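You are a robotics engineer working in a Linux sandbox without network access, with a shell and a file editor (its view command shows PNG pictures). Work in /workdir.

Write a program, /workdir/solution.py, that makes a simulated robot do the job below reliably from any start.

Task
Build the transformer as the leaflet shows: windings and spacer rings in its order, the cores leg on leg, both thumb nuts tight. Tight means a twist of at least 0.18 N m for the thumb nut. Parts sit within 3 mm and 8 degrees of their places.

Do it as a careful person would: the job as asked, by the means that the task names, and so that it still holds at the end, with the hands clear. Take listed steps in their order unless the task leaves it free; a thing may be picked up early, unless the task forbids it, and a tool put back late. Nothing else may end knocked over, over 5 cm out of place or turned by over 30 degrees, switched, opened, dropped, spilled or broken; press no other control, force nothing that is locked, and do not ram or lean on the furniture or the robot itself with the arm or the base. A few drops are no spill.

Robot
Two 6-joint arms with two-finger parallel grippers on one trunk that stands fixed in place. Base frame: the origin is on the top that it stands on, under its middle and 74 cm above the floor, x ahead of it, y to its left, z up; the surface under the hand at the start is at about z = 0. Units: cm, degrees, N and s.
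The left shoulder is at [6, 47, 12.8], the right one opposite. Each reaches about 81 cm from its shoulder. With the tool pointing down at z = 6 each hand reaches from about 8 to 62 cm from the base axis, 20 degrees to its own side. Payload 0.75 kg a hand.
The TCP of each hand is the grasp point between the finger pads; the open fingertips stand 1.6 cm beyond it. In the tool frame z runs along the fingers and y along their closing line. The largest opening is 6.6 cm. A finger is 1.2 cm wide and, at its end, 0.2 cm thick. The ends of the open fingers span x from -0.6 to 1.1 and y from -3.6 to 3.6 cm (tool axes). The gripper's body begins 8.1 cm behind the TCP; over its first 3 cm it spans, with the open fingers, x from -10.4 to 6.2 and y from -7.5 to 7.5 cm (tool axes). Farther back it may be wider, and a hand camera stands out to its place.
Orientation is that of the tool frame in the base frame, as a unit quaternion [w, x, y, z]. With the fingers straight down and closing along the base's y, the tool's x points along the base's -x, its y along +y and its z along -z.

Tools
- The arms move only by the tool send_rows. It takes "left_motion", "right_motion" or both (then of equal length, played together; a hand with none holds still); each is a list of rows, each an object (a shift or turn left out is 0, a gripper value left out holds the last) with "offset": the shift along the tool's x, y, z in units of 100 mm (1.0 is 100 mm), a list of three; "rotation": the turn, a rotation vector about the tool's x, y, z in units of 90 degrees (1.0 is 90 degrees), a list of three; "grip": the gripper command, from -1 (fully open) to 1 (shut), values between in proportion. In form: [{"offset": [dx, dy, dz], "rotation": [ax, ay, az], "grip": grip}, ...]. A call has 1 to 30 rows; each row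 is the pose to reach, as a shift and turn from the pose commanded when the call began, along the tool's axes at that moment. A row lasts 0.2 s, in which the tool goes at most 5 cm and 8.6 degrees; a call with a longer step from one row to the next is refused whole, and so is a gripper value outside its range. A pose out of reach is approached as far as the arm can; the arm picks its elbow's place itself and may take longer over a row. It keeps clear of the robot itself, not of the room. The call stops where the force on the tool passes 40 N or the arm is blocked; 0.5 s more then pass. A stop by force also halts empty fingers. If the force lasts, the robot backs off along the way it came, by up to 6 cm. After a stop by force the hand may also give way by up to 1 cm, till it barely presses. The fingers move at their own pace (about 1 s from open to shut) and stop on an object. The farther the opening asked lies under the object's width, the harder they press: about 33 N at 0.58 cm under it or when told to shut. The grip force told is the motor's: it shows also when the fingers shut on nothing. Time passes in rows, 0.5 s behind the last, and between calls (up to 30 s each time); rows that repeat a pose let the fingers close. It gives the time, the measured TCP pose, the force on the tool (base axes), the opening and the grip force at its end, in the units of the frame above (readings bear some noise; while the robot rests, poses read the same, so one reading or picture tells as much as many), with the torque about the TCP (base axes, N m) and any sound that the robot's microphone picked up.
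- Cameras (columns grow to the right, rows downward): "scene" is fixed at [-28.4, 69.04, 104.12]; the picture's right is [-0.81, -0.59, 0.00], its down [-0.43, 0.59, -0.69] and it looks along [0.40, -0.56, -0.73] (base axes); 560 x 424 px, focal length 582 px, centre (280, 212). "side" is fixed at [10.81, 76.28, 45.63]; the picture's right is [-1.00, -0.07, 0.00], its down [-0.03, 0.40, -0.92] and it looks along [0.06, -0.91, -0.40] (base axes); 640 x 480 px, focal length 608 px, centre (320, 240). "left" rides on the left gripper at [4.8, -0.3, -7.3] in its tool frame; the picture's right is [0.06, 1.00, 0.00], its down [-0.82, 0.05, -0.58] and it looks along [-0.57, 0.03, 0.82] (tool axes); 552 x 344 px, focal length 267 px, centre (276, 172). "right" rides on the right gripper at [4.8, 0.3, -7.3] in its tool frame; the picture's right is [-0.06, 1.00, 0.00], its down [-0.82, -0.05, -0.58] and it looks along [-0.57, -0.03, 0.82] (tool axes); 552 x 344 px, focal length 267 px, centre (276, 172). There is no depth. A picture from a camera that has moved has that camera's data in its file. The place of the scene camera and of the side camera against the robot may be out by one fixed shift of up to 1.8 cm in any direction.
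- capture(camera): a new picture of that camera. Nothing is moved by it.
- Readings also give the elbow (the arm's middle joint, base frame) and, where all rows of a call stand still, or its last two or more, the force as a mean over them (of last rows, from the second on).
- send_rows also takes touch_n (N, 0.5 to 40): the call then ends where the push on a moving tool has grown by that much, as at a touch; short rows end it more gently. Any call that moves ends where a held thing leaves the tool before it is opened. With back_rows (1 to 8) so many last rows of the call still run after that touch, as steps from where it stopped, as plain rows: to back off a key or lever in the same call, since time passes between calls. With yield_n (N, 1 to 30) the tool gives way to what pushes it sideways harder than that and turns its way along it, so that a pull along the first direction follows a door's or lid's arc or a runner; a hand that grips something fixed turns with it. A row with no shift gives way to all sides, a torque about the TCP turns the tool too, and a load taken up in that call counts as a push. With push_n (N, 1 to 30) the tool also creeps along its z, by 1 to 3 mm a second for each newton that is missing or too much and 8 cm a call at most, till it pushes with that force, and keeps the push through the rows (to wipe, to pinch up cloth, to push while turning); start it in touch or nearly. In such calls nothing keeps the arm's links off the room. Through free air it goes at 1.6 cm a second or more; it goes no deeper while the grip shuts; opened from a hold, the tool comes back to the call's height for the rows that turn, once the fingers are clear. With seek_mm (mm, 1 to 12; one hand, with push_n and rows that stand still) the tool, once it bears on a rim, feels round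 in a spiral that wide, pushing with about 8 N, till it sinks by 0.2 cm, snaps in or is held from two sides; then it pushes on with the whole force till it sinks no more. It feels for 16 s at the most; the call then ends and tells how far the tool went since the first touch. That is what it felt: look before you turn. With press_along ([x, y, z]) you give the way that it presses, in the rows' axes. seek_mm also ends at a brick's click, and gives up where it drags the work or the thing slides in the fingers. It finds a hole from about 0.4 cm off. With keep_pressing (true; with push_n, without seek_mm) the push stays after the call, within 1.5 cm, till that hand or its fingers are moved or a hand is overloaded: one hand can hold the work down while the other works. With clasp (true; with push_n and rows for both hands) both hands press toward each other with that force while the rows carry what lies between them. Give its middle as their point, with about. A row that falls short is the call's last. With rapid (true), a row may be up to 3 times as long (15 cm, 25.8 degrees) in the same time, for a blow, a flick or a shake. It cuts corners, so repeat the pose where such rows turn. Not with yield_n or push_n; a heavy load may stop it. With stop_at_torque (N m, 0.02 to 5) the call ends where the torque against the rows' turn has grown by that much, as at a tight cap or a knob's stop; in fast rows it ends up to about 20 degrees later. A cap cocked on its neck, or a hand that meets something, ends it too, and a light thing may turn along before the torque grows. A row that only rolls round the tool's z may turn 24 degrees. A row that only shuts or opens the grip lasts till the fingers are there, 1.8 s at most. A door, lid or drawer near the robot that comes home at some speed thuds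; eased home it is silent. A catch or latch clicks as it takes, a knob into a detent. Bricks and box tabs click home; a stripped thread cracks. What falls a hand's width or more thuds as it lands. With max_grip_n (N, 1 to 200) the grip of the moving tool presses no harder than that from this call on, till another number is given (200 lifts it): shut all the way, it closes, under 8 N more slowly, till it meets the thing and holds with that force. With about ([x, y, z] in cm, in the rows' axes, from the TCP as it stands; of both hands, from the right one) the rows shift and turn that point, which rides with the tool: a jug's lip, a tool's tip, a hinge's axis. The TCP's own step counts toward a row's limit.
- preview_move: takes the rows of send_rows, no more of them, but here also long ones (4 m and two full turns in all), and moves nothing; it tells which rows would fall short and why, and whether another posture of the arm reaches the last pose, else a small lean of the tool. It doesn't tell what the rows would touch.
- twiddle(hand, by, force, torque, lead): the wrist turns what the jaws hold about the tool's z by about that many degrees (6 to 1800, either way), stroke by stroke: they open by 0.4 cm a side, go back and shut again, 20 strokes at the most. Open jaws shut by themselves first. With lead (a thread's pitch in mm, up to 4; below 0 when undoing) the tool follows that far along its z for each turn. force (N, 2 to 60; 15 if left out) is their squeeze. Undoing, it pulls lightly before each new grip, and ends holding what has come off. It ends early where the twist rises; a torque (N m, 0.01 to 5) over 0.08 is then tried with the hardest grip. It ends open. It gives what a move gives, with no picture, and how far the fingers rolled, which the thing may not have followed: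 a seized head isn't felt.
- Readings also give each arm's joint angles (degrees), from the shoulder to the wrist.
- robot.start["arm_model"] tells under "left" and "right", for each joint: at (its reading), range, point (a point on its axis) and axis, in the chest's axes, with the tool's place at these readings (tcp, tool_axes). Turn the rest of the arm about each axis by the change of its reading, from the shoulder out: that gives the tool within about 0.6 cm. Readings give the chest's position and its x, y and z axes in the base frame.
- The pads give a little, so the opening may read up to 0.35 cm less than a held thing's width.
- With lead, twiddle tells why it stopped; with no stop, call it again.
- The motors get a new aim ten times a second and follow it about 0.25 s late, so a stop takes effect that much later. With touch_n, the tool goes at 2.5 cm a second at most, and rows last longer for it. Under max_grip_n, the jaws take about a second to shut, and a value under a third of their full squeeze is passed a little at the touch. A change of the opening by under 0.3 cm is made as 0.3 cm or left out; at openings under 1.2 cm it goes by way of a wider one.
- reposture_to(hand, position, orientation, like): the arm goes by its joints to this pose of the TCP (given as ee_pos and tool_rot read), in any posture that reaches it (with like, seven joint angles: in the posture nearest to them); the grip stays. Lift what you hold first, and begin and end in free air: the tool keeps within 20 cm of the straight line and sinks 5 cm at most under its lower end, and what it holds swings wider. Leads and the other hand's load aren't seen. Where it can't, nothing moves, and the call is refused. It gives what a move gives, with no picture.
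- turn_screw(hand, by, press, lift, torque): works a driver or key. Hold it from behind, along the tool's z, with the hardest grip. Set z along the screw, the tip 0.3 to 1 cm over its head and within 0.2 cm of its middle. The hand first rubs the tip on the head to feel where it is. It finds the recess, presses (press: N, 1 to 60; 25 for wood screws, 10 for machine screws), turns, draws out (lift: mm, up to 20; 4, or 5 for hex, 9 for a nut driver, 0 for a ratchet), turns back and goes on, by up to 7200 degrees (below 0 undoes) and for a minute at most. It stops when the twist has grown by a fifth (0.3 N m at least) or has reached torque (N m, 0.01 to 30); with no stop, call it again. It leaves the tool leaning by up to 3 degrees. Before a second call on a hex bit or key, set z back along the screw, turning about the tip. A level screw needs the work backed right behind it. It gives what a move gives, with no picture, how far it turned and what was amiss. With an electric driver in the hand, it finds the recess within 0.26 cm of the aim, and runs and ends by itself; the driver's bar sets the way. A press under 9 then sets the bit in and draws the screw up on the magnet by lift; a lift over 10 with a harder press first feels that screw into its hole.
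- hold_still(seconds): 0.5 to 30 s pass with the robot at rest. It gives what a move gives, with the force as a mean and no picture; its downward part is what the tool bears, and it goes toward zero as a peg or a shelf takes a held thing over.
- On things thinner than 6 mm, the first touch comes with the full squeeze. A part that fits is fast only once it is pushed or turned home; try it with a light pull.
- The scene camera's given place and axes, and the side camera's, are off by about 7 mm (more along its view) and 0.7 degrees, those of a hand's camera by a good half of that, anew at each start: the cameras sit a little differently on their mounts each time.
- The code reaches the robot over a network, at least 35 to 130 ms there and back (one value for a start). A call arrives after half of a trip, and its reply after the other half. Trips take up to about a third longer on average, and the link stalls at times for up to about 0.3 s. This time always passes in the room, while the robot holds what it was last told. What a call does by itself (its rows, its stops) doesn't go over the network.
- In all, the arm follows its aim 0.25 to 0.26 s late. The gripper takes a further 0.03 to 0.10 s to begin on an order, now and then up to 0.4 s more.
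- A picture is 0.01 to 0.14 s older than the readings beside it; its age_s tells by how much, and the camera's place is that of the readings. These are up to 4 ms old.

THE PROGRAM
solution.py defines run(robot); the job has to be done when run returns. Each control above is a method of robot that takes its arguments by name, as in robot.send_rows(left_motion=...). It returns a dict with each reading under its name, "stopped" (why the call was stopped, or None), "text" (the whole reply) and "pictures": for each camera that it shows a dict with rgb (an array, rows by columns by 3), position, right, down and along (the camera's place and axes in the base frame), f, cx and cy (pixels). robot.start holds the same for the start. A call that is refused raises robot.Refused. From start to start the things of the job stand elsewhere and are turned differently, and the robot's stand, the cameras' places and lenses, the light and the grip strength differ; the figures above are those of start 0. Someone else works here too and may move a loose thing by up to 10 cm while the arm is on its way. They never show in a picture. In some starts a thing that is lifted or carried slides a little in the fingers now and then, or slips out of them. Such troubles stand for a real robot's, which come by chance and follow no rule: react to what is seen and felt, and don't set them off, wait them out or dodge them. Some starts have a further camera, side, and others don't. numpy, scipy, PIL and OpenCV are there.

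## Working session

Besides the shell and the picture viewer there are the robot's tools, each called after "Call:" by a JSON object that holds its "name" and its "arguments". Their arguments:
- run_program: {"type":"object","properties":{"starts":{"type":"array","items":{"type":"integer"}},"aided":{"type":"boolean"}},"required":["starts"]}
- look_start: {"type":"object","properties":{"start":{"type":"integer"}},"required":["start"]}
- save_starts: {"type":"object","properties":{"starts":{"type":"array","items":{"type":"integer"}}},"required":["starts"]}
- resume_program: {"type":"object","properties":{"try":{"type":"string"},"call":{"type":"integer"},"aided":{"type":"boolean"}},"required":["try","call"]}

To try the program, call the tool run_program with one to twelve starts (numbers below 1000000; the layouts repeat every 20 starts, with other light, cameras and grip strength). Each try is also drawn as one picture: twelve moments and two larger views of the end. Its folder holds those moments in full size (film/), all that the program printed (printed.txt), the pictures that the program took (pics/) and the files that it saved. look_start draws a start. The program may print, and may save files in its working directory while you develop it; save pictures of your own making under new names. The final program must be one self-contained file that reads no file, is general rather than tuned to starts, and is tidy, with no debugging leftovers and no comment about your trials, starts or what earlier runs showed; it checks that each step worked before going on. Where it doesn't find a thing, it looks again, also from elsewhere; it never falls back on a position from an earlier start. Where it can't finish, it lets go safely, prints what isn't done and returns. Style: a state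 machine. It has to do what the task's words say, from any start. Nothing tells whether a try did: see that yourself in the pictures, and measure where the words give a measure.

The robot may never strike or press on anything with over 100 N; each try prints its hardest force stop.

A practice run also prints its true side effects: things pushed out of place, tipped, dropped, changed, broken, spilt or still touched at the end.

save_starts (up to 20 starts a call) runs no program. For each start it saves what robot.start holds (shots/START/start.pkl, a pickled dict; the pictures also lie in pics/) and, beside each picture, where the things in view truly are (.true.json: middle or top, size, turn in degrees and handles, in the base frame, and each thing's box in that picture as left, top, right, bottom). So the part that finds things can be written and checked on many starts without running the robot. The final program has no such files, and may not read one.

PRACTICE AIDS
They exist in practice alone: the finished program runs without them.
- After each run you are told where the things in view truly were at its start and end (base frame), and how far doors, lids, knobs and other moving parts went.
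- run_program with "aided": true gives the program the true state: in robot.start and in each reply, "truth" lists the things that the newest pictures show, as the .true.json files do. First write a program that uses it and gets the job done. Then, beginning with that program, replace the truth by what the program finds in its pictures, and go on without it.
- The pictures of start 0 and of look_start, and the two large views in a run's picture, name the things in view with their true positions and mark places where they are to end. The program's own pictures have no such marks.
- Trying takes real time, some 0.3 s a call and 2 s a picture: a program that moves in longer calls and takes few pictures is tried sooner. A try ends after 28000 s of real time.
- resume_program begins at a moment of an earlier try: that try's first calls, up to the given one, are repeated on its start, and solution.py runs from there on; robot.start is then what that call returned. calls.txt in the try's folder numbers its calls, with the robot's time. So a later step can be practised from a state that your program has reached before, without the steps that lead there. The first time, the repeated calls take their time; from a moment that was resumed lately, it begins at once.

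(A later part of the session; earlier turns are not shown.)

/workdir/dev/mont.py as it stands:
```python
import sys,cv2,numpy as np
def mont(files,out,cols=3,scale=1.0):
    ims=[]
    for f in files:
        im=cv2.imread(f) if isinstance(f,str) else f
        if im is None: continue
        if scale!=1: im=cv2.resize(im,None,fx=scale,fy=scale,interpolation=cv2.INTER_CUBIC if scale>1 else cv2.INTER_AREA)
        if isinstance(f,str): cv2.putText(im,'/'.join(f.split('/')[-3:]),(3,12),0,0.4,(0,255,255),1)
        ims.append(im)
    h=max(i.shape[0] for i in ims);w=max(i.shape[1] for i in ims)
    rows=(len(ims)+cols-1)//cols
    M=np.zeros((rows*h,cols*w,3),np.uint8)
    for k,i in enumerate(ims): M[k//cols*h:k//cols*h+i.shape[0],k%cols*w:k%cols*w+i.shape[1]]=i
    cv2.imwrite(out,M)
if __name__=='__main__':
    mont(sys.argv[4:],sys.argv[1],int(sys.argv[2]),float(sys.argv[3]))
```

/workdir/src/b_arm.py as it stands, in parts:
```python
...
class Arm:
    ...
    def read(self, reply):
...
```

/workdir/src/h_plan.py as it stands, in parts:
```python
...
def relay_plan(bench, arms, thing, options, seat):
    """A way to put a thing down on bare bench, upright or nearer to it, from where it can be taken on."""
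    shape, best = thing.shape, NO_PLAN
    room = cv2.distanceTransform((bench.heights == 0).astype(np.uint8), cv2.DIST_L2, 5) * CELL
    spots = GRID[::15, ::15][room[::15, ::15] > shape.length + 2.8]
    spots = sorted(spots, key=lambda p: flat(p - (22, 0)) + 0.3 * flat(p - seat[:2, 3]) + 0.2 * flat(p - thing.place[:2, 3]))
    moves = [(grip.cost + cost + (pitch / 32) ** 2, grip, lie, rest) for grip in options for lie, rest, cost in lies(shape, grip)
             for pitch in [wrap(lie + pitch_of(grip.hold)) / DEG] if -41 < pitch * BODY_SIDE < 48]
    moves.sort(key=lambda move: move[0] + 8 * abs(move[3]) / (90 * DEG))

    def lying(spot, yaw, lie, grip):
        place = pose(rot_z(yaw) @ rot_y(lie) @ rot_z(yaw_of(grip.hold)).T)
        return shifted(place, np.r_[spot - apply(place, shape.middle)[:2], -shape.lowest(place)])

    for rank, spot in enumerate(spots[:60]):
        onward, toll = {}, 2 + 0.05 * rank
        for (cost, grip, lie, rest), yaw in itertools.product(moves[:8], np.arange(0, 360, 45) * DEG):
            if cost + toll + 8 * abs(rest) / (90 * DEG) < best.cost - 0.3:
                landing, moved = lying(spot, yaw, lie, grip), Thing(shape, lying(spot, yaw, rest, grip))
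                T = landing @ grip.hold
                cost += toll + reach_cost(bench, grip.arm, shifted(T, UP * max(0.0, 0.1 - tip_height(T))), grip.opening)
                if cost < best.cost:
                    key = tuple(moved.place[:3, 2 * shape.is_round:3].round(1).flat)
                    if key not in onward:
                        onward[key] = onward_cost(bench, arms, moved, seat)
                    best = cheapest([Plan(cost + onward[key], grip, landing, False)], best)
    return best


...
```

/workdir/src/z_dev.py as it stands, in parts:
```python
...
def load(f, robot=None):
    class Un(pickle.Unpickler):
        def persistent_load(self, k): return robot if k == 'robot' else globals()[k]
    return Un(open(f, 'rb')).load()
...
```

```bash
cd /workdir && cat src/c_shapes.py src/f_find.py dev/lib.py dev/lg
```

```text
# ---------------------------------------------------------------- shapes of the things (cm)

class Shape:
    """A body of prisms and tubes, with sample points on its edges. Its origin is at its foot."""

    def __init__(self, name, size, colour=None, bore=None, step=0.22, reversible=False):
        self.name, self.colour, self.bore, self.step = name, colour, bore, step
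        self.length, self.width, self.height = size[0] / 2, size[1] / 2, size[2]
        self.is_round, self.reversible = bore is not None, reversible
        self.middle, self.over = UP * self.height / 2, pose(DOWN, UP * self.height)
        self.prisms, self.tubes = [], []
        self.points, self.tangents = np.zeros((0, 3)), np.zeros((0, 3))

    def outside(self, x, y):
        """How far points lie outside the footprint."""
        if self.is_round:
            return np.hypot(x, y) - self.width
        return np.maximum(np.abs(x) - self.length, np.abs(y) - self.width)

    def lowest(self, T):
        return apply(T, self.points)[:, 2].min()

    def add_edge(self, points, tangents):
        self.points = np.vstack([self.points, points])
        self.tangents = np.vstack([self.tangents, tangents])

    def line(self, a, b):
        a, b = np.array(a, float), np.array(b, float)
        length = np.linalg.norm(b - a)
        n = max(2, round(length / self.step))
        self.add_edge(a + np.outer((np.arange(n) + 0.5) / n, b - a), np.tile((b - a) / length, (n, 1)))

    def outline(self, corners):
        for k, corner in enumerate(corners):
            self.line(corners[k - 1], corner)

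    def cage(self, first, second):
        self.outline(first)
        self.outline(second)
        for a, b in zip(first, second):
            self.line(a, b)

    def prism(self, corners, z0, z1, material=1, edges=True):
        corners = np.array(corners, float)
        sides = np.roll(corners, -1, 0) - corners
        normals = np.c_[sides[:, 1], -sides[:, 0]] / np.linalg.norm(sides, axis=1)[:, None]
        walls = np.c_[normals, np.zeros(len(normals)), (normals * corners).sum(1)]
        self.prisms.append((np.r_[walls, [[0, 0, 1, z1], [0, 0, -1, -z0]]], material))
        if edges:
            self.cage([(*c, z0) for c in corners], [(*c, z1) for c in corners])

    def box(self, xs, ys, zs, material=1, edges=False):
        (x0, x1), (y0, y1) = sorted(xs), sorted(ys)
        self.prism([(x0, y0), (x1, y0), (x1, y1), (x0, y1)], *sorted(zs), material, edges)

    def tube(self, x, inner, outer, z0, z1, material=1, rims=(0, 1)):
        self.tubes.append((x, inner, outer, z0, z1, material))
        for z, r in itertools.product([(z0, z1)[k] for k in rims], (inner, outer)):
            if r:
                a = np.linspace(0, 2 * math.pi, max(16, round(2 * math.pi * r / self.step)), endpoint=False)
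                self.add_edge(np.c_[x + r * np.cos(a), r * np.sin(a), np.full(len(a), z)],
                              np.c_[-np.sin(a), np.cos(a), 0 * a])

    def edges(self, eye):
        """Edge points and their tangents, with the flanks of the tubes as seen from eye."""
        points, tangents = [self.points], [self.tangents]
        for x, _, r, z0, z1, _ in self.tubes:
            n, to_eye = max(1, round((z1 - z0) / self.step)), eye[:2] - (x, 0)
            for side in (-1, 1):
                a = math.atan2(to_eye[1], to_eye[0]) + side * math.acos(min(1.0, r / (flat(to_eye) + 1e-9)))
                heights = z0 + (np.arange(n) + 0.5) / n * (z1 - z0)
                points.append(np.c_[np.full(n, x + r * math.cos(a)), np.full(n, r * math.sin(a)), heights])
                tangents.append(np.tile(UP, (n, 1)))
        return np.vstack(points), np.vstack(tangents)

    def cast(self, T, rays):
        """Depth and material that camera rays meet, the shape standing at T in the camera's frame."""
        eye, rays = inv(T)[:3, 3], rays @ T[:3, :3]
        depth, met = np.full(len(rays), np.inf), np.zeros(len(rays), int)

        def note(enter, leave, material):
            nearer = (enter < leave) & (enter < depth)
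            depth[nearer], met[nearer] = enter[nearer], material

        with np.errstate(divide='ignore', invalid='ignore'):
            for planes, material in self.prisms:
                slope = planes[:, :3] @ rays.T + 1e-12
                t = (planes[:, 3] - planes[:, :3] @ eye)[:, None] / slope
                note(np.where(slope < 0, t, 0).max(0), np.where(slope > 0, t, np.inf).min(0), material)
            for x, inner, outer, z0, z1, material in self.tubes:
                origin, level = eye[:2] - (x, 0), rays[:, 0] ** 2 + rays[:, 1] ** 2 + 1e-12
                middle = -(rays[:, :2] @ origin) / level
                square = middle ** 2 - origin @ origin / level
                ends = (np.array([[z0], [z1]]) - eye[2]) / rays[:, 2]
                half, bore = np.sqrt(square + outer ** 2 / level), np.sqrt(square + inner ** 2 / level)
                enter = np.maximum(np.maximum(ends.min(0), middle - half), 0)
                enter = np.where(np.abs(enter - middle) < bore, middle + bore, enter)
                note(enter, np.minimum(ends.max(0), middle + half), material)
        return depth, met


class Assembly:
    """Shapes that stand together, fitted to a picture as one body."""

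    step = 0.25

    def __init__(self, members):
        self.members = members

    def edges(self, eye):
        found = [(at, *shape.edges(apply(inv(at), eye))) for shape, at in self.members]
        return (np.vstack([apply(at, points) for at, points, _ in found]),
                np.vstack([tangents @ at[:3, :3].T for at, _, tangents in found]))

    def cast(self, T, rays):
        depth, met = np.full(len(rays), np.inf), np.zeros(len(rays), int)
        for k, (shape, at) in enumerate(self.members):
            reach, material = shape.cast(T @ at, rays)
            nearer = reach < depth
            depth[nearer], met[nearer] = reach[nearer], material[nearer] + 4 * k
        return depth, met


PLATE_TOP, POCKET_TOP, STUD_X, PILLAR_TOP, STUD_TOP, REST_TOP = 0.8, 1.3, 5.0, 7.08, 8.78, 1.4
YOKE, FLANGE = 0.8, 0.17


def rectangle(x, y, z):
    return [(-x, -y, z), (x, -y, z), (x, y, z), (-x, y, z)]


def base_shape():
    shape = Shape('base', (14.34, 8.33, STUD_TOP), step=0.3)
    shape.box((-7.17, 7.17), (-4.165, 4.165), (PLATE_TOP - 0.01, PLATE_TOP))
    shape.outline(rectangle(7.17, 4.165, PLATE_TOP))
    for x, y in ((3.075, 1.18), (3.425, 1.52)):
        shape.cage(rectangle(x, y, PLATE_TOP), rectangle(x, y, POCKET_TOP))
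    for s in (-1, 1):
        shape.box((s * 3.075, s * 3.425), (-1.52, 1.52), (PLATE_TOP, POCKET_TOP), 2)
        shape.box((-3.425, 3.425), (s * 1.18, s * 1.52), (PLATE_TOP, POCKET_TOP), 2)
        hexagon = [(s * STUD_X + 0.577 * math.cos(k * 60 * DEG), 0.577 * math.sin(k * 60 * DEG)) for k in range(6)]
        shape.prism(hexagon, PLATE_TOP, PILLAR_TOP, 3)
        shape.tube(s * STUD_X, 0, 0.29, PILLAR_TOP, STUD_TOP - 0.1, 3, ())
        shape.tube(s * STUD_X, 0, 0.2, STUD_TOP - 0.1, STUD_TOP, 3, (1,))
    return shape


def core_shape(name, legs_up):
    shape = Shape(name, (6, 2.194, 3.08), 'dark')
    foot, yoke, leg, top = [z if legs_up else 3.08 - z for z in (0, YOKE, 2.96, 3.08)]
    shape.box((-3, 3), (-1.097, 1.097), (foot, yoke))
    for s in (-1, 1):
        shape.box((s * 2.275, s * 3), (-1.097, 1.097), (yoke, top))
    shape.tube(0, 0, 1.078, *sorted((yoke, leg)))
    side = [(-3, foot), (3, foot), (3, top), (2.275, top), (2.275, yoke), (-2.275, yoke), (-2.275, top), (-3, top)]
    shape.cage([(x, -1.097, z) for x, z in side], [(x, 1.097, z) for x, z in side])
    return shape


def former_shape():
    shape = Shape('coil former', (4.2, 4.2, 4.4), 'brown', 0)
    shape.tube(0, 1.125, 1.36, FLANGE, 4.4)
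    shape.tube(0, 1.125, 2.1, 0, FLANGE)
    return shape


def ring_shape(name, colour, height):
    shape = Shape(name, (4.2, 4.2, height), colour, 1.41, reversible=True)
    shape.tube(0, 1.41, 2.1, 0, height - min(0.08, 0.1 * height))
    return shape


def nut_shape():
    shape = Shape('thumb nut', (2.5, 2.5, 1.3), 'brass', 0.32, step=0.16)
    shape.tube(0, 0.318, 1.2, 1.2, 1.3, rims=(1,))
    shape.tube(0, 0, 1.255, 0.45, 1.2)
    shape.tube(0, 0.34, 0.72, 0, 0.45, rims=(0,))
    return shape


def bar_shape():
    shape = Shape('clamp bar', (11.5, 1.96, 0.9), 'steel', reversible=True)
    shape.box((-4.27, 4.27), (-0.98, 0.98), (0, 0.9), edges=True)
    for s in (-1, 1):
        shape.tube(s * STUD_X, 0.4, 0.76, 0, 0.9)
    return shape


BASE, FORMER, BAR, NUT = base_shape(), former_shape(), bar_shape(), nut_shape()
CORES = LOWER_CORE, UPPER_CORE = core_shape('lower core', True), core_shape('upper core', False)
COPPER = ring_shape('copper winding', 'copper', 1.4)
TAPED = ring_shape('taped winding', 'yellow', 1.1)
RED = ring_shape('red winding', 'red', 0.8)
SPACER = ring_shape('spacer ring', 'white', 0.4)
POCKET = Shape('pocket', (6.85, 3.04, POCKET_TOP - PLATE_TOP))
LEAFLET_ORDER = (LOWER_CORE, FORMER, COPPER, SPACER, TAPED, SPACER, RED, UPPER_CORE, BAR, NUT, NUT)


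# ---------------------------------------------------------------- finding things on the bench

CELL = 0.2
BENCH_X, BENCH_Y = np.arange(-12, 68, CELL), np.arange(-66, 56, CELL)
GRID = np.stack(np.meshgrid(BENCH_X, BENCH_Y, indexing='ij'), -1)
Sighting = collections.namedtuple('Sighting', 'score shape view fit')


def from_above(view, image, z):
    """An image laid onto the bench's grid at height z, and where that is seen well."""
    camera = view.camera
    lens = np.array([[view.f, 0, view.centre[0]], [0, view.f, view.centre[1]], [0, 0, 1]])
    corner = np.array([BENCH_X[0], BENCH_Y[0], z]) - camera[:3, 3]
    warp = lens @ camera[:3, :3].T @ np.c_[[0, CELL, 0], [CELL, 0, 0], corner]
    top, seen = [cv2.warpPerspective(a, warp, GRID.shape[1::-1], flags=cv2.WARP_INVERSE_MAP | cv2.INTER_LINEAR)
                 for a in (image, 1 - view.hidden)]
    steep = (BENCH_X[:, None] - camera[0, 3]) ** 2 + (BENCH_Y - camera[1, 3]) ** 2 < (1.3 * corner[2]) ** 2
    return top, (seen > 0) & steep


def stencil(inside, around, yaw):
    """A filter on the bench's grid: the mean inside a thing less the mean around it."""
    x, y = np.mgrid[-38:39, -38:39] * CELL
    x, y = np.abs(x * math.cos(yaw) + y * math.sin(yaw)), np.abs(y * math.cos(yaw) - x * math.sin(yaw))
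    inner, outer = inside(x, y), around(x, y)
    return (inner / inner.sum() - outer / outer.sum()).astype(np.float32)


def peaks(view, likeness, z, inside, around, yaws, least):
    """Places where a picture is more alike inside a stencil than around it, best first."""
    top, seen = from_above(view, likeness, z)
    if not seen.any():
        return []
    j, i, columns, rows = cv2.boundingRect(seen.astype(np.uint8))
    window = np.s_[i:i + rows, j:j + columns]
    top = (top * seen)[window]
    scores = [cv2.filter2D(top, -1, stencil(inside, around, yaw), borderType=cv2.BORDER_CONSTANT) for yaw in yaws]
    best, turn = np.max(scores, axis=0), np.argmax(scores, axis=0)
    found = np.argwhere((best > least) & (best == cv2.dilate(best, np.ones((15, 15), np.uint8))))
    return sorted([(best[a, b], pose(rot_z(yaws[turn[a, b]]), (*GRID[window][a, b], 0))) for a, b in found],
                  key=lambda peak: -peak[0])


def within(x, y, length, width):
    return (x < length) & (y < width)


def base_guesses(view):
    """The base gives itself away by the thin dark frame of its pocket."""
    light = np.log(view.image.mean(2) + 10)
    grooves = np.clip(cv2.morphologyEx(light, cv2.MORPH_BLACKHAT, np.ones((11, 11), np.uint8)), 0, 0.8) / 0.8
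    return peaks(view, grooves, 1.05, lambda x, y: within(x, y, 3.5, 1.6) & ~within(x, y, 3.0, 1.1),
                 lambda x, y: within(x, y, 2.5, 0.7) | within(x, y, 4.8, 3.0) & ~within(x, y, 4.0, 2.1),
                 np.arange(0, 180, 7.5) * DEG, 0.25)


def sight_base(view, guess):
    """Fits the base in a picture whose camera may still be some degrees off."""
    start = view.slide(BASE, [inv(view.camera) @ guess], 8)[0]
    fits = [view.fit(BASE, start @ pose(rot_y(a * DEG) @ rot_x(b * DEG)), info(1, 1, 2, 5, 5, 6), reaches=(8, 5, 3, 2, 2))
            for a, b in ((0, 0), (4, 0), (-4, 0), (0, 4), (0, -4))]
    fit = max(fits, key=lambda f: f.support)
    return Sighting(fit.support * min(1.0, fit.amount / 120), BASE, view, fit)


def find_base(views):
    """All good sightings of the base in these pictures, best first."""
    guesses = sorted([(score, view, guess) for view in views for score, guess in base_guesses(view)],
                     key=lambda item: -item[0])
    found = sorted([sight_base(view, guess) for _, view, guess in guesses[:10]], key=lambda s: -s.score)
    return [s for s in found if s.score > 0.87 and apart(seen_at(s), seen_at(found[0])) < 9]


def sight_assembly(view, body, guesses, reach, others):
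    """Fits the base and what is built on it, sliding it by up to reach pixels from the best guess."""
    starts = view.slide(body, [inv(view.camera) @ T for T in guesses], reach, others)[:3]
    if reach > 30:
        starts = view.slide(body, [T @ pose(rot_z(turn * DEG)) for T in starts for turn in (0, -5, 5)], 15, others)[:3]
    fits = [view.fit(body, T, info(0.5, 0.5, 0.3, 0.4, 0.4, 3), others, (5, 3, 2.5, 2)) for T in starts]
    fit = max(fits, key=lambda f: f.support)
    return Sighting(fit.support * min(1.0, fit.amount / 50), body, view, fit)


def seen_at(sighting):
    return sighting.view.camera @ sighting.fit.pose


def levelled(T, z=0.0):
    return pose(rot_z(yaw_of(T)), (T[0, 3], T[1, 3], z))


def alike(shape, fit, T):
    """The same fit, turned about the shape's own axis as near to T as its symmetry allows."""
    turn = yaw_of(inv(fit.pose) @ T)
    spin = rot_z(turn if shape.is_round else turn - wrap(turn, math.pi))
    return fit._replace(pose=fit.pose @ pose(spin), information=in_axes(fit.information, spin))


def bench_colour(views):
    middle = (GRID[..., 0] > 12) & (GRID[..., 0] < 40) & (np.abs(GRID[..., 1]) < 28)
    tops = [from_above(view, view.image, 0) for view in views]
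    return np.median(np.vstack([top[seen & middle] for top, seen in tops]), axis=0)


def judge(view, shape, fit, others=()):
    """Scores a fit by its edges, the colours within and around it, and how much of it is in sight."""
    mask = view.covered(shape, fit.pose, others)
    core = grown(mask, -1) if grown(mask, -1).sum() > 0.3 * mask.sum() else mask
    band = grown(mask, 5) - grown(mask, 2)
    for other, at in others:
        band = band * (1 - view.covered(other, at) * (other.colour in (shape.colour, None)))
    colour = view.mean(shape.colour, core)
    contrast = ramp(1 - view.mean(shape.colour, band) / (colour + 0.01), 0.1, 0.65)
    if shape.colour == 'dark':
        contrast = max(contrast, ramp(view.mean('light', band) - view.mean('light', core), 0.15, 0.6))
    sight = view.shows(view.project(apply(fit.pose, shape.points))).mean()
    return Sighting(float(fit.support * ramp(colour, 0.1, 0.55) * contrast * ramp(sight, 0.2, 0.85)), shape, view, fit)


def sight_part(view, shape, guess, turn, reach, others=()):
    """Fits a part that lies as guess says, but for a shift and a turn about the upright of up to turn degrees."""
    eye = inv(view.camera)
    scale = view.f / max((eye @ guess)[2, 3], 5)
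    count = 0 if shape.is_round and lean(guess) < 0.1 else math.ceil(turn * DEG * shape.length * scale / 4)
    starts = [eye @ turned(guess, rot_z(k * turn * DEG / max(count, 1)), shape.middle) for k in range(-count, count + 1)]
    spread = in_axes(info(1, 1, 0.25, 0.6, 0.6, 10) if lean(guess) < 0.1 else info(1, 1, 0.25, 2, 2, 6), guess[:3, :3])
    fits = [view.fit(shape, T, spread, others, (5, 3, 2, 2) if scale > 12 else (4, 2.5, 2))
            for T in view.slide(shape, starts, round(reach * scale), others)[:2]]
    return max([judge(view, shape, fit, others) for fit in fits], key=lambda s: s.score)


def part_sightings(view, shape, z, may_hold):
    """Everything in a picture that looks like this part, standing at height z in a place that may hold it."""
    wall = shape.width - (shape.bore or -1)
    yaws = [0.0] if shape.is_round else np.arange(0, 180, 60 / shape.length) * DEG
    guesses = peaks(view, view.colours[shape.colour], z + 0.6 * shape.height,
                    lambda x, y: (shape.outside(x, y) < 0) & (shape.outside(x, y) > -wall),
                    lambda x, y: (np.abs(shape.outside(x, y) - 0.9) < 0.5) | (shape.outside(x, y) < -wall - 0.4),
                    yaws, 0.2)
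    guesses = [at_height(guess, z) for _, guess in guesses if may_hold(shape, at_height(guess, z))]
    found = [sight_part(view, shape, guess, 10 if shape is BAR else 40, 1.2) for guess in guesses[:6]]
    return [s for s in found if s.score > 0.35]
import glob,pickle,sys,json,os,time
sys.path.insert(0,'/workdir/dev')
for f in sorted(glob.glob('/workdir/src/*.py')): exec(compile(open(f).read(),f,'exec'))
from mont import mont
def say(*a): print(*a)
def truth(s):
    T={}
    for f in glob.glob(f'/workdir/shots/{s}/pics/*.true.json'):
        d=json.load(open(f));d=d if isinstance(d,list) else d.get('things',[])
        for t in d:
            T[(t['name'],tuple(t['centre']))]=t
    return list(T.values())
def survey(s):
    L=pickle.load(open(glob.glob(f'/workdir/runs/01[67]_start{s}/log.pkl')[0],'rb'))
    class Rb: start=L[0]
    arms={k:Arm(Rb,k) for k in('left','right')};V=[]
    for k,A in arms.items():
        W=[];M=[]
        for e in L[1:]:
            if e['side']==k: A.read(e['reply']);W.append(View(e['p'],A));M.append(inv(A.reading)@camera_pose(e['p']))
        A.mount=M[0]@twist(np.mean([untwist(inv(M[0])@m) for m in M],0));A.mount=find_mount(W)
        V+=[v.hide_fingers() for v in W]
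    return list(arms.values()),V
def calibrated(s):
    f=f'/workdir/dev/cal{s}.pkl';arms,V=survey(s)
    for a in arms: a.bench_colour=bench_colour([v for v in V if v.arm is a])
    if os.path.exists(f):
        E,B=pickle.load(open(f,'rb'))
        for a,e in zip(arms,E):a.errors=e
        return arms,V,B
    F=find_base(V);C=Calibration(arms);m=C.new_mark(levelled(seen_at(F[0])))
    for x in F: C.add(x.view,BASE,alike(BASE,x.fit,inv(x.view.camera)@C.marks[m]),m)
    C.solve(3,1e4);C.solve(4)
    pickle.dump(([a.errors for a in arms],C.marks[m]),open(f,'wb'));return arms,V,C.marks[m]
NAMES={'coil former':FORMER,'copper winding':COPPER,'taped winding':TAPED,'red winding':RED,'spacer ring':SPACER,'thumb nut':NUT,'clamp bar':BAR}
def true_parts(s):
    out=[]
    for t in truth(s):
        sh=(UPPER_CORE if t['tilt']>90 else LOWER_CORE) if t['name']=='ferrite core' else NAMES.get(t['name'])
        if sh: out.append((sh,pose(rot_z(t['yaw']*DEG),[*t['centre'][:2],1.4 if sh in(RED,SPACER) else 0])))
    return out

def noted(f):
    v,items,T=load(f);v.image=cv2.GaussianBlur(v.rgb.astype(np.float32),(0,0),.6);return v,items,T
def state(d,name,k=-1):
    fs=sorted(glob.glob(f'/workdir/runs/{d}*/s/*{name}*'),key=lambda f:int(re.findall(r'\d+',os.path.basename(f))[0]));return load(fs[k])[0]
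import re
def pic_view(f,arm,width=6.6):
    p=json.load(open(f[:-4]+'.json'));p['rgb']=cv2.imread(f)[:,:,::-1].copy()
    S=pickle.load(open('/workdir/shots/1/start.pkl','rb'))
    class Rb: start=S
    M=inv(Arm(Rb,arm.side).reading)@camera_pose(S['pictures'][arm.side])
    arm.note(camera_pose(p)@inv(M));arm.width=width;return View(p,arm).hide_fingers()
#!/bin/bash
# dev/lg RUN [pattern]
grep -v -E '^   s |joints allow a turn' runs/$1/log.txt | grep -E "${2:-.}" | cut -c1-${W:-200}
```

```bash
cd /workdir && cat src/d_eye.py src/e_calib.py build.py dev/show.py; ls dev runs | head -120
```

```text
# ---------------------------------------------------------------- seeing with a hand camera

FINGER = np.array([[1.576, 1.781, -2.0], [0.847, 0.183, TIP_Z], [0.847, -0.015, TIP_Z],
                   [-0.134, -0.015, TIP_Z], [-1.459, 0.356, -2.0]])
Edges = collections.namedtuple('Edges', 'points pixels normals weights')
Fit = collections.namedtuple('Fit', 'pose information support amount')


def camera_pose(picture):
    u, _, vt = np.linalg.svd(np.c_[picture['right'], picture['down'], picture['along']])
    return pose(u @ vt, picture['position'])


def finger_outline(side, width):
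    return (FINGER + [0, width / 2, 0]) * [1, side, 1]


class View:
    """A picture from a hand camera, with the state of its arm."""

    def __init__(self, picture, arm):
        self.arm, self.q, self.width = arm, arm.q, arm.width
        self.rgb, self.f = picture['rgb'], picture['f']
        self.centre = np.array([picture['cx'], picture['cy']]) - 0.5
        self.image = cv2.GaussianBlur(self.rgb.astype(np.float32), (0, 0), 0.6)
        self.hidden = np.zeros(self.rgb.shape[:2], np.uint8)

    @property
    def camera(self):
        return self.arm.true_pose(self.q) @ self.arm.mount

    def among(self, scene):
        """Shapes with their poses in the base frame, as they stand in the camera's."""
        eye = inv(self.camera)
        return [(shape, eye @ place) for shape, place in scene]

    def hide_fingers(self):
        drop = 60 if self.width > 6.2 else 30
        for side in (-1, 1):
            outer, *tip, inner = self.project(apply(inv(self.arm.finger_mount), finger_outline(side, self.width)))
            outer = tip[0] + (outer - tip[0]) * drop / (outer[1] - tip[0][1])
            inner = tip[2] + (inner - tip[2]) * 300 / (inner[1] - tip[2][1])
            corners = [outer, *tip, inner, inner + (side * 900, 0), outer + (side * 900, 0)]
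            cv2.fillPoly(self.hidden, [np.rint(corners).astype(np.int32)], 1)
        self.hidden = cv2.dilate(self.hidden, np.ones((3, 3), np.uint8))
        return self

    def project(self, points):
        return points[..., :2] / np.maximum(points[..., 2:], 0.1) * self.f + self.centre

    def rays(self, pixels):
        return np.c_[(pixels - self.centre) / self.f, np.ones(len(pixels))]

    def on_level(self, pixels, z):
        camera = self.camera
        rays = self.rays(np.atleast_2d(pixels)) @ camera[:3, :3].T
        return camera[:3, 3] + rays * ((z - camera[2, 3]) / np.minimum(rays[:, 2:], -0.05))

    def shows(self, pixels):
        rows, columns = self.hidden.shape
        u, v = np.rint(pixels[..., 0]).astype(int), np.rint(pixels[..., 1]).astype(int)
        inside = (u >= 1) & (u < columns - 1) & (v >= 1) & (v < rows - 1)
        return inside & (self.hidden[v * inside, u * inside] == 0)

    def normals(self, T, points, tangents):
        """Pixels of edge points, the edges' normals there and their foreshortening."""
        seen = apply(T, points)
        pixels = self.project(seen)
        along = self.project(seen + 0.01 * tangents @ T[:3, :3].T) - pixels
        length = np.linalg.norm(along, axis=1) + 1e-9
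        return pixels, np.c_[along[:, 1], -along[:, 0]] / length[:, None], length * seen[:, 2] / self.f * 100

    def edges(self, shape, T, others=(), gap=2.5):
        """The edge points of a shape at T (camera frame) that nothing hides, and how much each counts."""
        points, tangents = shape.edges(inv(T)[:3, 3])
        pixels, normals, length = self.normals(T, points, tangents)
        depth = apply(T, points)[:, 2]
        keep = (depth > 1) & (length > 0.25) & self.shows(pixels + gap * normals) & self.shows(pixels - gap * normals)
        points, pixels, normals, length, depth = [a[keep] for a in (points, pixels, normals, length, depth)]
        across = np.array([-gap, -0.15, 0, 0.15, gap])
        rays = self.rays((pixels + across[:, None, None] * normals).reshape(-1, 2))
        reach, met = [a.reshape(5, -1) for a in shape.cast(T, rays)]
        keep = (reach[2] > depth - 0.03) & (met[0] == met[1]) & (met[3] == met[4]) & (met[1] + met[3] > 0)
        for other, at in others:
            keep &= (other.cast(at, rays)[0].reshape(5, -1)[::2] > depth - 0.25).all(0)
        outline = (met[1] != met[3])[keep]
        points, pixels, normals, length, depth = [a[keep] for a in (points, pixels, normals, length, depth)]
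        between = pixels[None] - pixels[:, None]
        along = np.abs(between[..., 0] * normals[:, None, 1] - between[..., 1] * normals[:, None, 0])
        beside = np.abs((between * normals[:, None]).sum(2))
        crowded = ((along < 0.6 * shape.step * self.f / depth) & (beside > 0.7) & (beside < 3)
                   & (np.abs(normals @ normals.T) > 0.8)).any(1)
        weights = np.where(outline, np.where(crowded, 0.7, 1.0), np.where(crowded, 0.05, 0.4)) * length
        return Edges(points, pixels, normals, weights)

    def steps(self, pixels, normals, reach):
        """Where the colour steps along each normal, and how strongly."""
        s = np.arange(-reach - 1, reach + 1.01, 0.5)
        aside = np.array([-1.2, 0, 1.2])[None, :, None, None] * np.c_[-normals[:, 1], normals[:, 0]][:, None, None]
        grid = pixels[:, None, None] + s[None, None, :, None] * normals[:, None, None] + aside
        profile = sample(self.image, grid.reshape(-1, len(s), 2)).reshape(len(pixels), 3, len(s), 3).mean(1)
        slope = np.linalg.norm(profile[:, 2:] - profile[:, :-2], axis=2)
        a, b, c = slope[:, :-2], slope[:, 1:-1], slope[:, 2:]
        peak = (b >= a) & (b > c)
        place = s[2:-2] + np.where(peak, 0.25 * (a - c) / np.minimum(a - 2 * b + c, -1e-6), 0)
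        return place, np.where(peak, b / np.sqrt(profile[:, 2:-2].mean(2) + 20), 0)

    def pull(self, T, start, spread, edges, reach):
        """Moves T so that the edge points lie on colour steps, held back towards start by spread."""
        points, pixels, normals, weights = edges
        place, strength = self.steps(pixels, normals, reach)
        merit = strength ** 2 / (strength ** 2 + 0.25) * (strength > 0.2)
        merit *= np.sqrt(strength / (strength.max(1, keepdims=True) + 1e-9))
        each = np.arange(len(points))
        for softness in reach * np.array([0.6, 0.4, 0.3, 0.25]):
            seen = apply(T, points)
            gaps = place - ((self.project(seen) - pixels) * normals).sum(1)[:, None]
            scores = merit / (1 + (gaps / softness) ** 2) ** 2
            best = scores.argmax(1)
            gap, weight = gaps[each, best], 4 * scores[each, best] * weights
            slope = np.c_[normals, -(normals * seen[:, :2]).sum(1) / seen[:, 2]] * (self.f / seen[:, 2:]) @ T[:3, :3]
            J = np.c_[slope, np.cross(points, slope)]
            information = J.T @ (J * weight[:, None])
            T = T @ twist(np.linalg.solve(information + spread, J.T @ (weight * gap) + spread @ untwist(inv(T) @ start)))
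        found = (np.abs(gap) < 1) & (weight > 0)
        return Fit(T, information, weights[found].sum() / weights.sum(), weights.sum())

    def fit(self, shape, T, spread, others=(), reaches=(6, 3.5, 2.5, 2)):
        """Fits a shape's edges to the picture, beginning at T (camera frame)."""
        fit = Fit(T, np.zeros((6, 6)), 0.0, 0.0)
        for reach in reaches:
            edges = self.edges(shape, fit.pose, others)
            if len(edges.points) < 8:
                return fit._replace(support=0.0, amount=0.0)
            fit = self.pull(fit.pose, T, spread, edges, reach)
        return fit

    def colours(self):
        """How much each pixel looks like each material, judged against the bench's own colour."""
        r, g, b = np.log(self.image / self.arm.bench_colour + 0.03).transpose(2, 0, 1)
        light, warm = np.maximum(r, np.maximum(g, b)), r - b
        hue, vivid = (r - g) / np.maximum(warm, 0.2), ramp(warm, 0.33, 0.58)
        tint = cv2.blur(warm, (3, 3))
        bench = ramp(np.abs(tint), 0.08, 0.045) * ramp(light, -0.75, -0.6) * ramp(light, 0.55, 0.4)
        return {
            'yellow': vivid * ramp(hue, 0.34, 0.26),
            'brass': vivid * ramp(hue, 0.41, 0.35),
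            'copper': vivid * ramp(hue, 0.33, 0.39) * ramp(hue, 0.72, 0.62),
            'red': vivid * ramp(hue, 0.65, 0.78) * ramp(light, -0.45, -0.2),
            'brown': ramp(r - g, 0.12, 0.24) * ramp(light, 0.1, -0.1) * ramp(hue, 0.4, 0.55),
            'dark': ramp(2.5 * np.clip(tint, 0, 0.1) - light, 0.25, 0.55) * ramp(r - g, 0.24, 0.14),
            'white': ramp(np.minimum(r, b), -0.1, 0.7) * (1 - vivid),
            'steel': ramp(light, -0.25, 0.1) * (1 - bench) * (1 - vivid),
            'plain': 1 - vivid,
            'light': light,
            'bench': bench}

    def covered(self, shape, T, others=()):
        """A mask of the pixels in which a shape at T would show."""
        mask = np.zeros_like(self.hidden)
        outline = self.project(apply(T, shape.points))
        low = np.maximum(outline.min(0) - 2, 0).astype(int)
        high = np.clip(outline.max(0) + 3, low, mask.shape[::-1]).astype(int)
        pixels = np.mgrid[low[0]:high[0], low[1]:high[1]].reshape(2, -1).T
        depths = [body.cast(at, self.rays(pixels))[0] for body, at in [(shape, T), *others]]
        mask[pixels[:, 1], pixels[:, 0]] = (depths[0] < np.inf) & (depths[0] == np.min(depths, axis=0))
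        return mask

    def mean(self, colour, mask):
        chosen = (mask > 0) & (self.hidden == 0)
        return float(self.colours[colour][chosen].sum() / (chosen.sum() + 3))

    def grain(self):
        """Direction of the colour steps at each pixel, as a doubled angle."""
        image = cv2.GaussianBlur(self.image, (0, 0), 1.1)
        dx, dy = cv2.Sobel(image, cv2.CV_32F, 1, 0) / 8, cv2.Sobel(image, cv2.CV_32F, 0, 1) / 8
        xx, xy, yy = (dx * dx).sum(2), (dx * dy).sum(2), (dy * dy).sum(2)
        return np.dstack([xx - yy, 2 * xy]) * ((1 - self.hidden) / (xx + yy + 0.3 * (image.mean(2) + 20)))[..., None]

    def slide(self, shape, starts, reach, others=()):
        """Slides a shape across the picture from each start to where its edges match; best matches first."""
        field, size, found = np.pad(self.grain, ((reach, reach), (reach, reach), (0, 0))), 2 * reach + 1, []
        for T in starts:
            edges, score = self.edges(shape, T, others), np.zeros((size, size))
            for (u, v), (a, b), weight in zip(np.rint(edges.pixels).astype(int), edges.normals, edges.weights):
                score += field[v:v + size, u:u + size] @ (weight * np.array([a * a - b * b, 2 * a * b], np.float32))
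            if len(edges.points) >= 10:
                v, u = np.unravel_index(score.argmax(), score.shape)
                by = np.array([u - reach, v - reach, 0]) * apply(T, edges.points)[:, 2].mean() / self.f
                found.append((score.max() / (edges.weights.sum() + 10), shifted(T, by)))
        return [T for _, T in sorted(found, key=lambda item: -item[0])] or list(starts)


def sample(image, pixels):
    return cv2.remap(image, pixels.astype(np.float32), None, cv2.INTER_LINEAR, borderMode=cv2.BORDER_REPLICATE)


def ramp(values, zero, one):
    return np.clip((values - zero) / (one - zero), 0, 1)


def grown(mask, by):
    disc = cv2.getStructuringElement(cv2.MORPH_ELLIPSE, (2 * abs(by) + 1,) * 2)
    return (cv2.dilate if by > 0 else cv2.erode)(mask.astype(np.uint8), disc)


def find_mount(views):
    """Finds where the camera really sits on the hand, from the outline of the open fingers."""
    view = copy.copy(views[0])
    view.image = np.median([v.image for v in views], axis=0)
    points, tangents = [], []
    for side in (-1, 1):
        corners = finger_outline(side, view.width)
        for a, b, shares in ((0, 1, np.linspace(0, 0.94, 20)), (2, 3, np.linspace(0.2, 0.8, 8)),
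                             (3, 4, np.linspace(0.06, 1, 20))):
            points.append(corners[a] + np.outer(shares, corners[b] - corners[a]))
            tangents.append(np.tile((corners[a] - corners[b]) * side, (len(shares), 1)))
    points, tangents, T = np.vstack(points), np.vstack(tangents), inv(view.arm.finger_mount)
    normals = view.normals(T, points, tangents)[1]
    shifts = np.array(list(itertools.product(*[np.arange(-r, r + 0.01, 0.1) for r in (1, 1, 2)])))
    pixels = view.project(apply(T, points)[None] + shifts[:, None])
    light = np.log(cv2.GaussianBlur(view.image.mean(2), (0, 0), 1.5) + 10)
    contrast = np.clip(sample(light, pixels + 2.5 * normals) - sample(light, pixels - 2.5 * normals), -0.6, 0.6)
    fit = start = Fit(shifted(T, shifts[contrast.mean(1).argmax()]), None, 0, 0)
    for reach in (5, 3, 2, 2):
        pixels, normals, _ = view.normals(fit.pose, points, tangents)
        edges = Edges(points, pixels, normals, view.shows(pixels + (0, 4)) * 1.0)
        fit = view.pull(fit.pose, start.pose, info(0.3, 0.3, 0.3, 0.25, 0.25, 0.25), edges, reach)
    if fit.support < 0.7:
        raise Trouble('the %s camera does not see its own fingers' % view.arm.side)
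    return inv(fit.pose)


# ---------------------------------------------------------------- calibration

class Calibration:
    """Finds the arms' errors from pictures of things that stand level and still.

    For each arm: six joint offsets, four joints' sag, and how the camera's mount is
    shifted along the fingers and tilted about their tips.
    """

    SPREAD = np.r_[np.array([1.0, 1.2, 1.2, 4.0, 2.5, 3.5, 0.06, 0.06, 0.08, 0.08]) * DEG, 0.15, 0.35 * DEG, 0.35 * DEG]

    def __init__(self, arms):
        self.arms, self.marks, self.sightings = arms, [], []

    def new_mark(self, place):
        self.marks.append(place)
        return len(self.marks) - 1

    def add(self, sighting, mark):
        """Books a sighting, trusting it no more than the arm's readings and the shape's sizes deserve."""
        view = sighting.view
        fit = alike(sighting.shape, sighting.fit, inv(view.camera) @ self.marks[mark])
        ray = -inv(fit.pose)[:3, 3]
        size, tilt = (0.002, 0.1) if sighting.shape is BASE else (0.02, 3.0)
        modes = [np.r_[size * ray, 0, 0, 0]]
        for axis in np.eye(3):
            modes += [np.r_[0.04 * axis, 0, 0, 0], np.r_[np.cross(axis, ray), axis] * 0.08 * DEG,
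                      np.r_[0, 0, 0, axis] * tilt * DEG]
        noise = np.array(modes).T @ np.array(modes)
        information = fit.information @ np.linalg.inv(np.eye(6) + noise @ fit.information)
        self.sightings.append((view.arm, view.q, fit.pose, information, mark))

    def solve(self, rounds, tolerance=12.0):
        each = len(self.SPREAD)
        first_mark = each * len(self.arms)
        for _ in range(rounds):
            prior = np.r_[np.tile(self.SPREAD, len(self.arms)) ** -2, np.full(3 * len(self.marks), 1e-2)]
            H = np.diag(prior)
            b = -prior * np.r_[np.concatenate([arm.errors for arm in self.arms]), np.zeros(3 * len(self.marks))]
            for arm, q, seen, information, mark in self.sightings:
                place, tool = self.marks[mark], arm.true_pose(q)
                error = untwist(inv(tool @ arm.mount @ seen) @ place)
                joints = arm.chain.jacobian(q + arm.correction(q), place[:3, 3])
                lever = place[:3, 3] - apply(tool, TIPS)
                mount = [np.r_[tool[:3, 2], 0, 0, 0]] + [np.r_[np.cross(axis, lever), axis] for axis in tool[:3, :2].T]
                motions = np.column_stack([joints, (joints * arm.chain.weights(q))[:, 1:5], *mount])
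                J = np.c_[-np.kron(np.eye(2), place[:3, :3].T) @ motions, np.eye(6)[:, [0, 1, 5]]]
                weight = information / (1 + error @ information @ error / tolerance)
                index = np.r_[each * self.arms.index(arm) + np.arange(each), first_mark + 3 * mark + np.arange(3)]
                H[np.ix_(index, index)] += J.T @ weight @ J
                b[index] -= J.T @ weight @ error
            change = np.linalg.solve(H, b)
            for k, arm in enumerate(self.arms):
                arm.errors = arm.errors + change[each * k:each * (k + 1)]
            for k, (x, y, yaw) in enumerate(change[first_mark:].reshape(-1, 3)):
                self.marks[k] = self.marks[k] @ pose(rot_z(yaw), (x, y, 0))
import sys,glob,re,os
# usage: build.py [final] [extra file]
final='final' in sys.argv
out=''
for f in sorted(glob.glob('src/*.py')):
    if final and 'z_dev' in f: continue
    out+=open(f).read()
for f in sys.argv[1:]:
    if f.endswith('.pkl'): out+='\nRESUME=%r\n'%os.path.abspath(f)
    if f.endswith('.py'): out+='\n\n'+open(f).read()
if final: out=''.join(l for l in out.splitlines(True) if '#DEV' not in l)
out=out.replace('  #FINAL','') if final else ''.join(l for l in out.splitlines(True) if '#FINAL' not in l)
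open('solution.py','w').write(out.rstrip()+'\n')
compile(out,'solution.py','exec');print(len(out.splitlines()),'lines')
# usage: show.py RUNDIR scale cols n1 n2 ...   (notes drawn)
exec(open('/workdir/dev/lib.py').read())
d=glob.glob('/workdir/runs/'+sys.argv[1]+'*')[0];ims=[]
for k in sys.argv[4:]:
    for f in sorted(glob.glob(f'{d}/n/{int(k):03d}_*' if k.isdigit() else f'{d}/n/*{k}*')):
        v,items,_=noted(f);sc=float(sys.argv[2]);im=draw(v,items,sc,False)[:int(260*sc),int(90*sc):int(462*sc)].copy()
        cv2.putText(im,os.path.basename(f)[:-4],(3,14),0,.5,(0,255,255),1);ims.append(im)
mont(ims,'/tmp/a.png',int(sys.argv[3]))
dev:
a.png
an1.py
b.png
base.py
cal0.pkl
cal1.pkl
cal10.pkl
cal11.pkl
cal12.pkl
cal13.pkl
cal14.pkl
cal15.pkl
cal16.pkl
cal17.pkl
cal18.pkl
cal19.pkl
cal2.pkl
cal3.pkl
cal4.pkl
cal5.pkl
cal6.pkl
cal7.pkl
cal8.pkl
cal9.pkl
data.py
fing.pkl
fing.py
fit_clamp_bar.pkl
fit_coil_former.pkl
fit_ferrite_core.pkl
fit_red_winding.pkl
fit_spacer_ring.pkl
fit_taped_winding.pkl
fit_thumb_nut.pkl
fit_transformer_base.pkl
g_bar_c.png
g_base_t.png
g_core_f.png
g_former_c.png
g_nut_t.png
g_ring_s.png
g_winding_r.png
g_winding_t.png
geo.py
kerr.py
kfit.py
kin.py
lg
lib.py
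mont.py
mot.py
plot.py
shapes.py
show.py
st0.pkl
st1.pkl
st10.pkl
st11.pkl
st12.pkl
st13.pkl
st14.pkl
st15.pkl
st16.pkl
st17.pkl
st18.pkl
st19.pkl
st2.pkl
st3.pkl
st4.pkl
st5.pkl
st6.pkl
st7.pkl
st8.pkl
st9.pkl
trk.py
zoom.py

runs:
002_start1
003_start12
004_start12
005_start4
006_start17
007_start10
007_start2
007_start9
008_start4
009_start4
010_start4
011_start4
012_start4
013_start4
014_start4
014_start5
015_start11
015_start4
016_start0
016_start1
016_start10
016_start11
016_start2
016_start3
016_start4
016_start5
016_start6
016_start7
016_start8
016_start9
017_start12
017_start13
017_start14
017_start15
017_start16
017_start17
017_start18
017_start19
018_start14
019_start14
020_start14
```

```bash
cd /workdir && sed -i 's/if -41 < pitch \* BODY_SIDE < 48/if -48 < pitch < 41/' src/h_plan.py && ls runs | tail -50 && ls runs/026_start51/s | head; python3 - <<'E'
import pickle
exec(open('dev/lib.py').read())
try:
    x=load('dev/st1.pkl');print(type(x),[type(a) for a in x])
except Exception as e: print('err',e)
E
```

```text
014_start4
014_start5
015_start11
015_start4
016_start0
016_start1
016_start10
016_start11
016_start2
016_start3
016_start4
016_start5
016_start6
016_start7
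016_start8
016_start9
017_start12
017_start13
017_start14
017_start15
017_start16
017_start17
017_start18
017_start19
018_start14
019_start14
020_start14
021_start14
022_start20
022_start24
022_start36
022_start38
023_start24
023_start31
023_start33
023_start38
024_start16
024_start18
024_start4
024_start5
025_start25
025_start36
026_start40
026_start44
026_start45
026_start51
026_start53
026_start54
026_start56
026_start58
113_choose.pkl
113_recover.pkl
145_choose.pkl
145_recover.pkl
177_choose.pkl
177_recover.pkl
209_choose.pkl
209_recover.pkl
241_choose.pkl
241_recover.pkl
<class 'tuple'> [<class 'numpy.ndarray'>, <class 'list'>]
```

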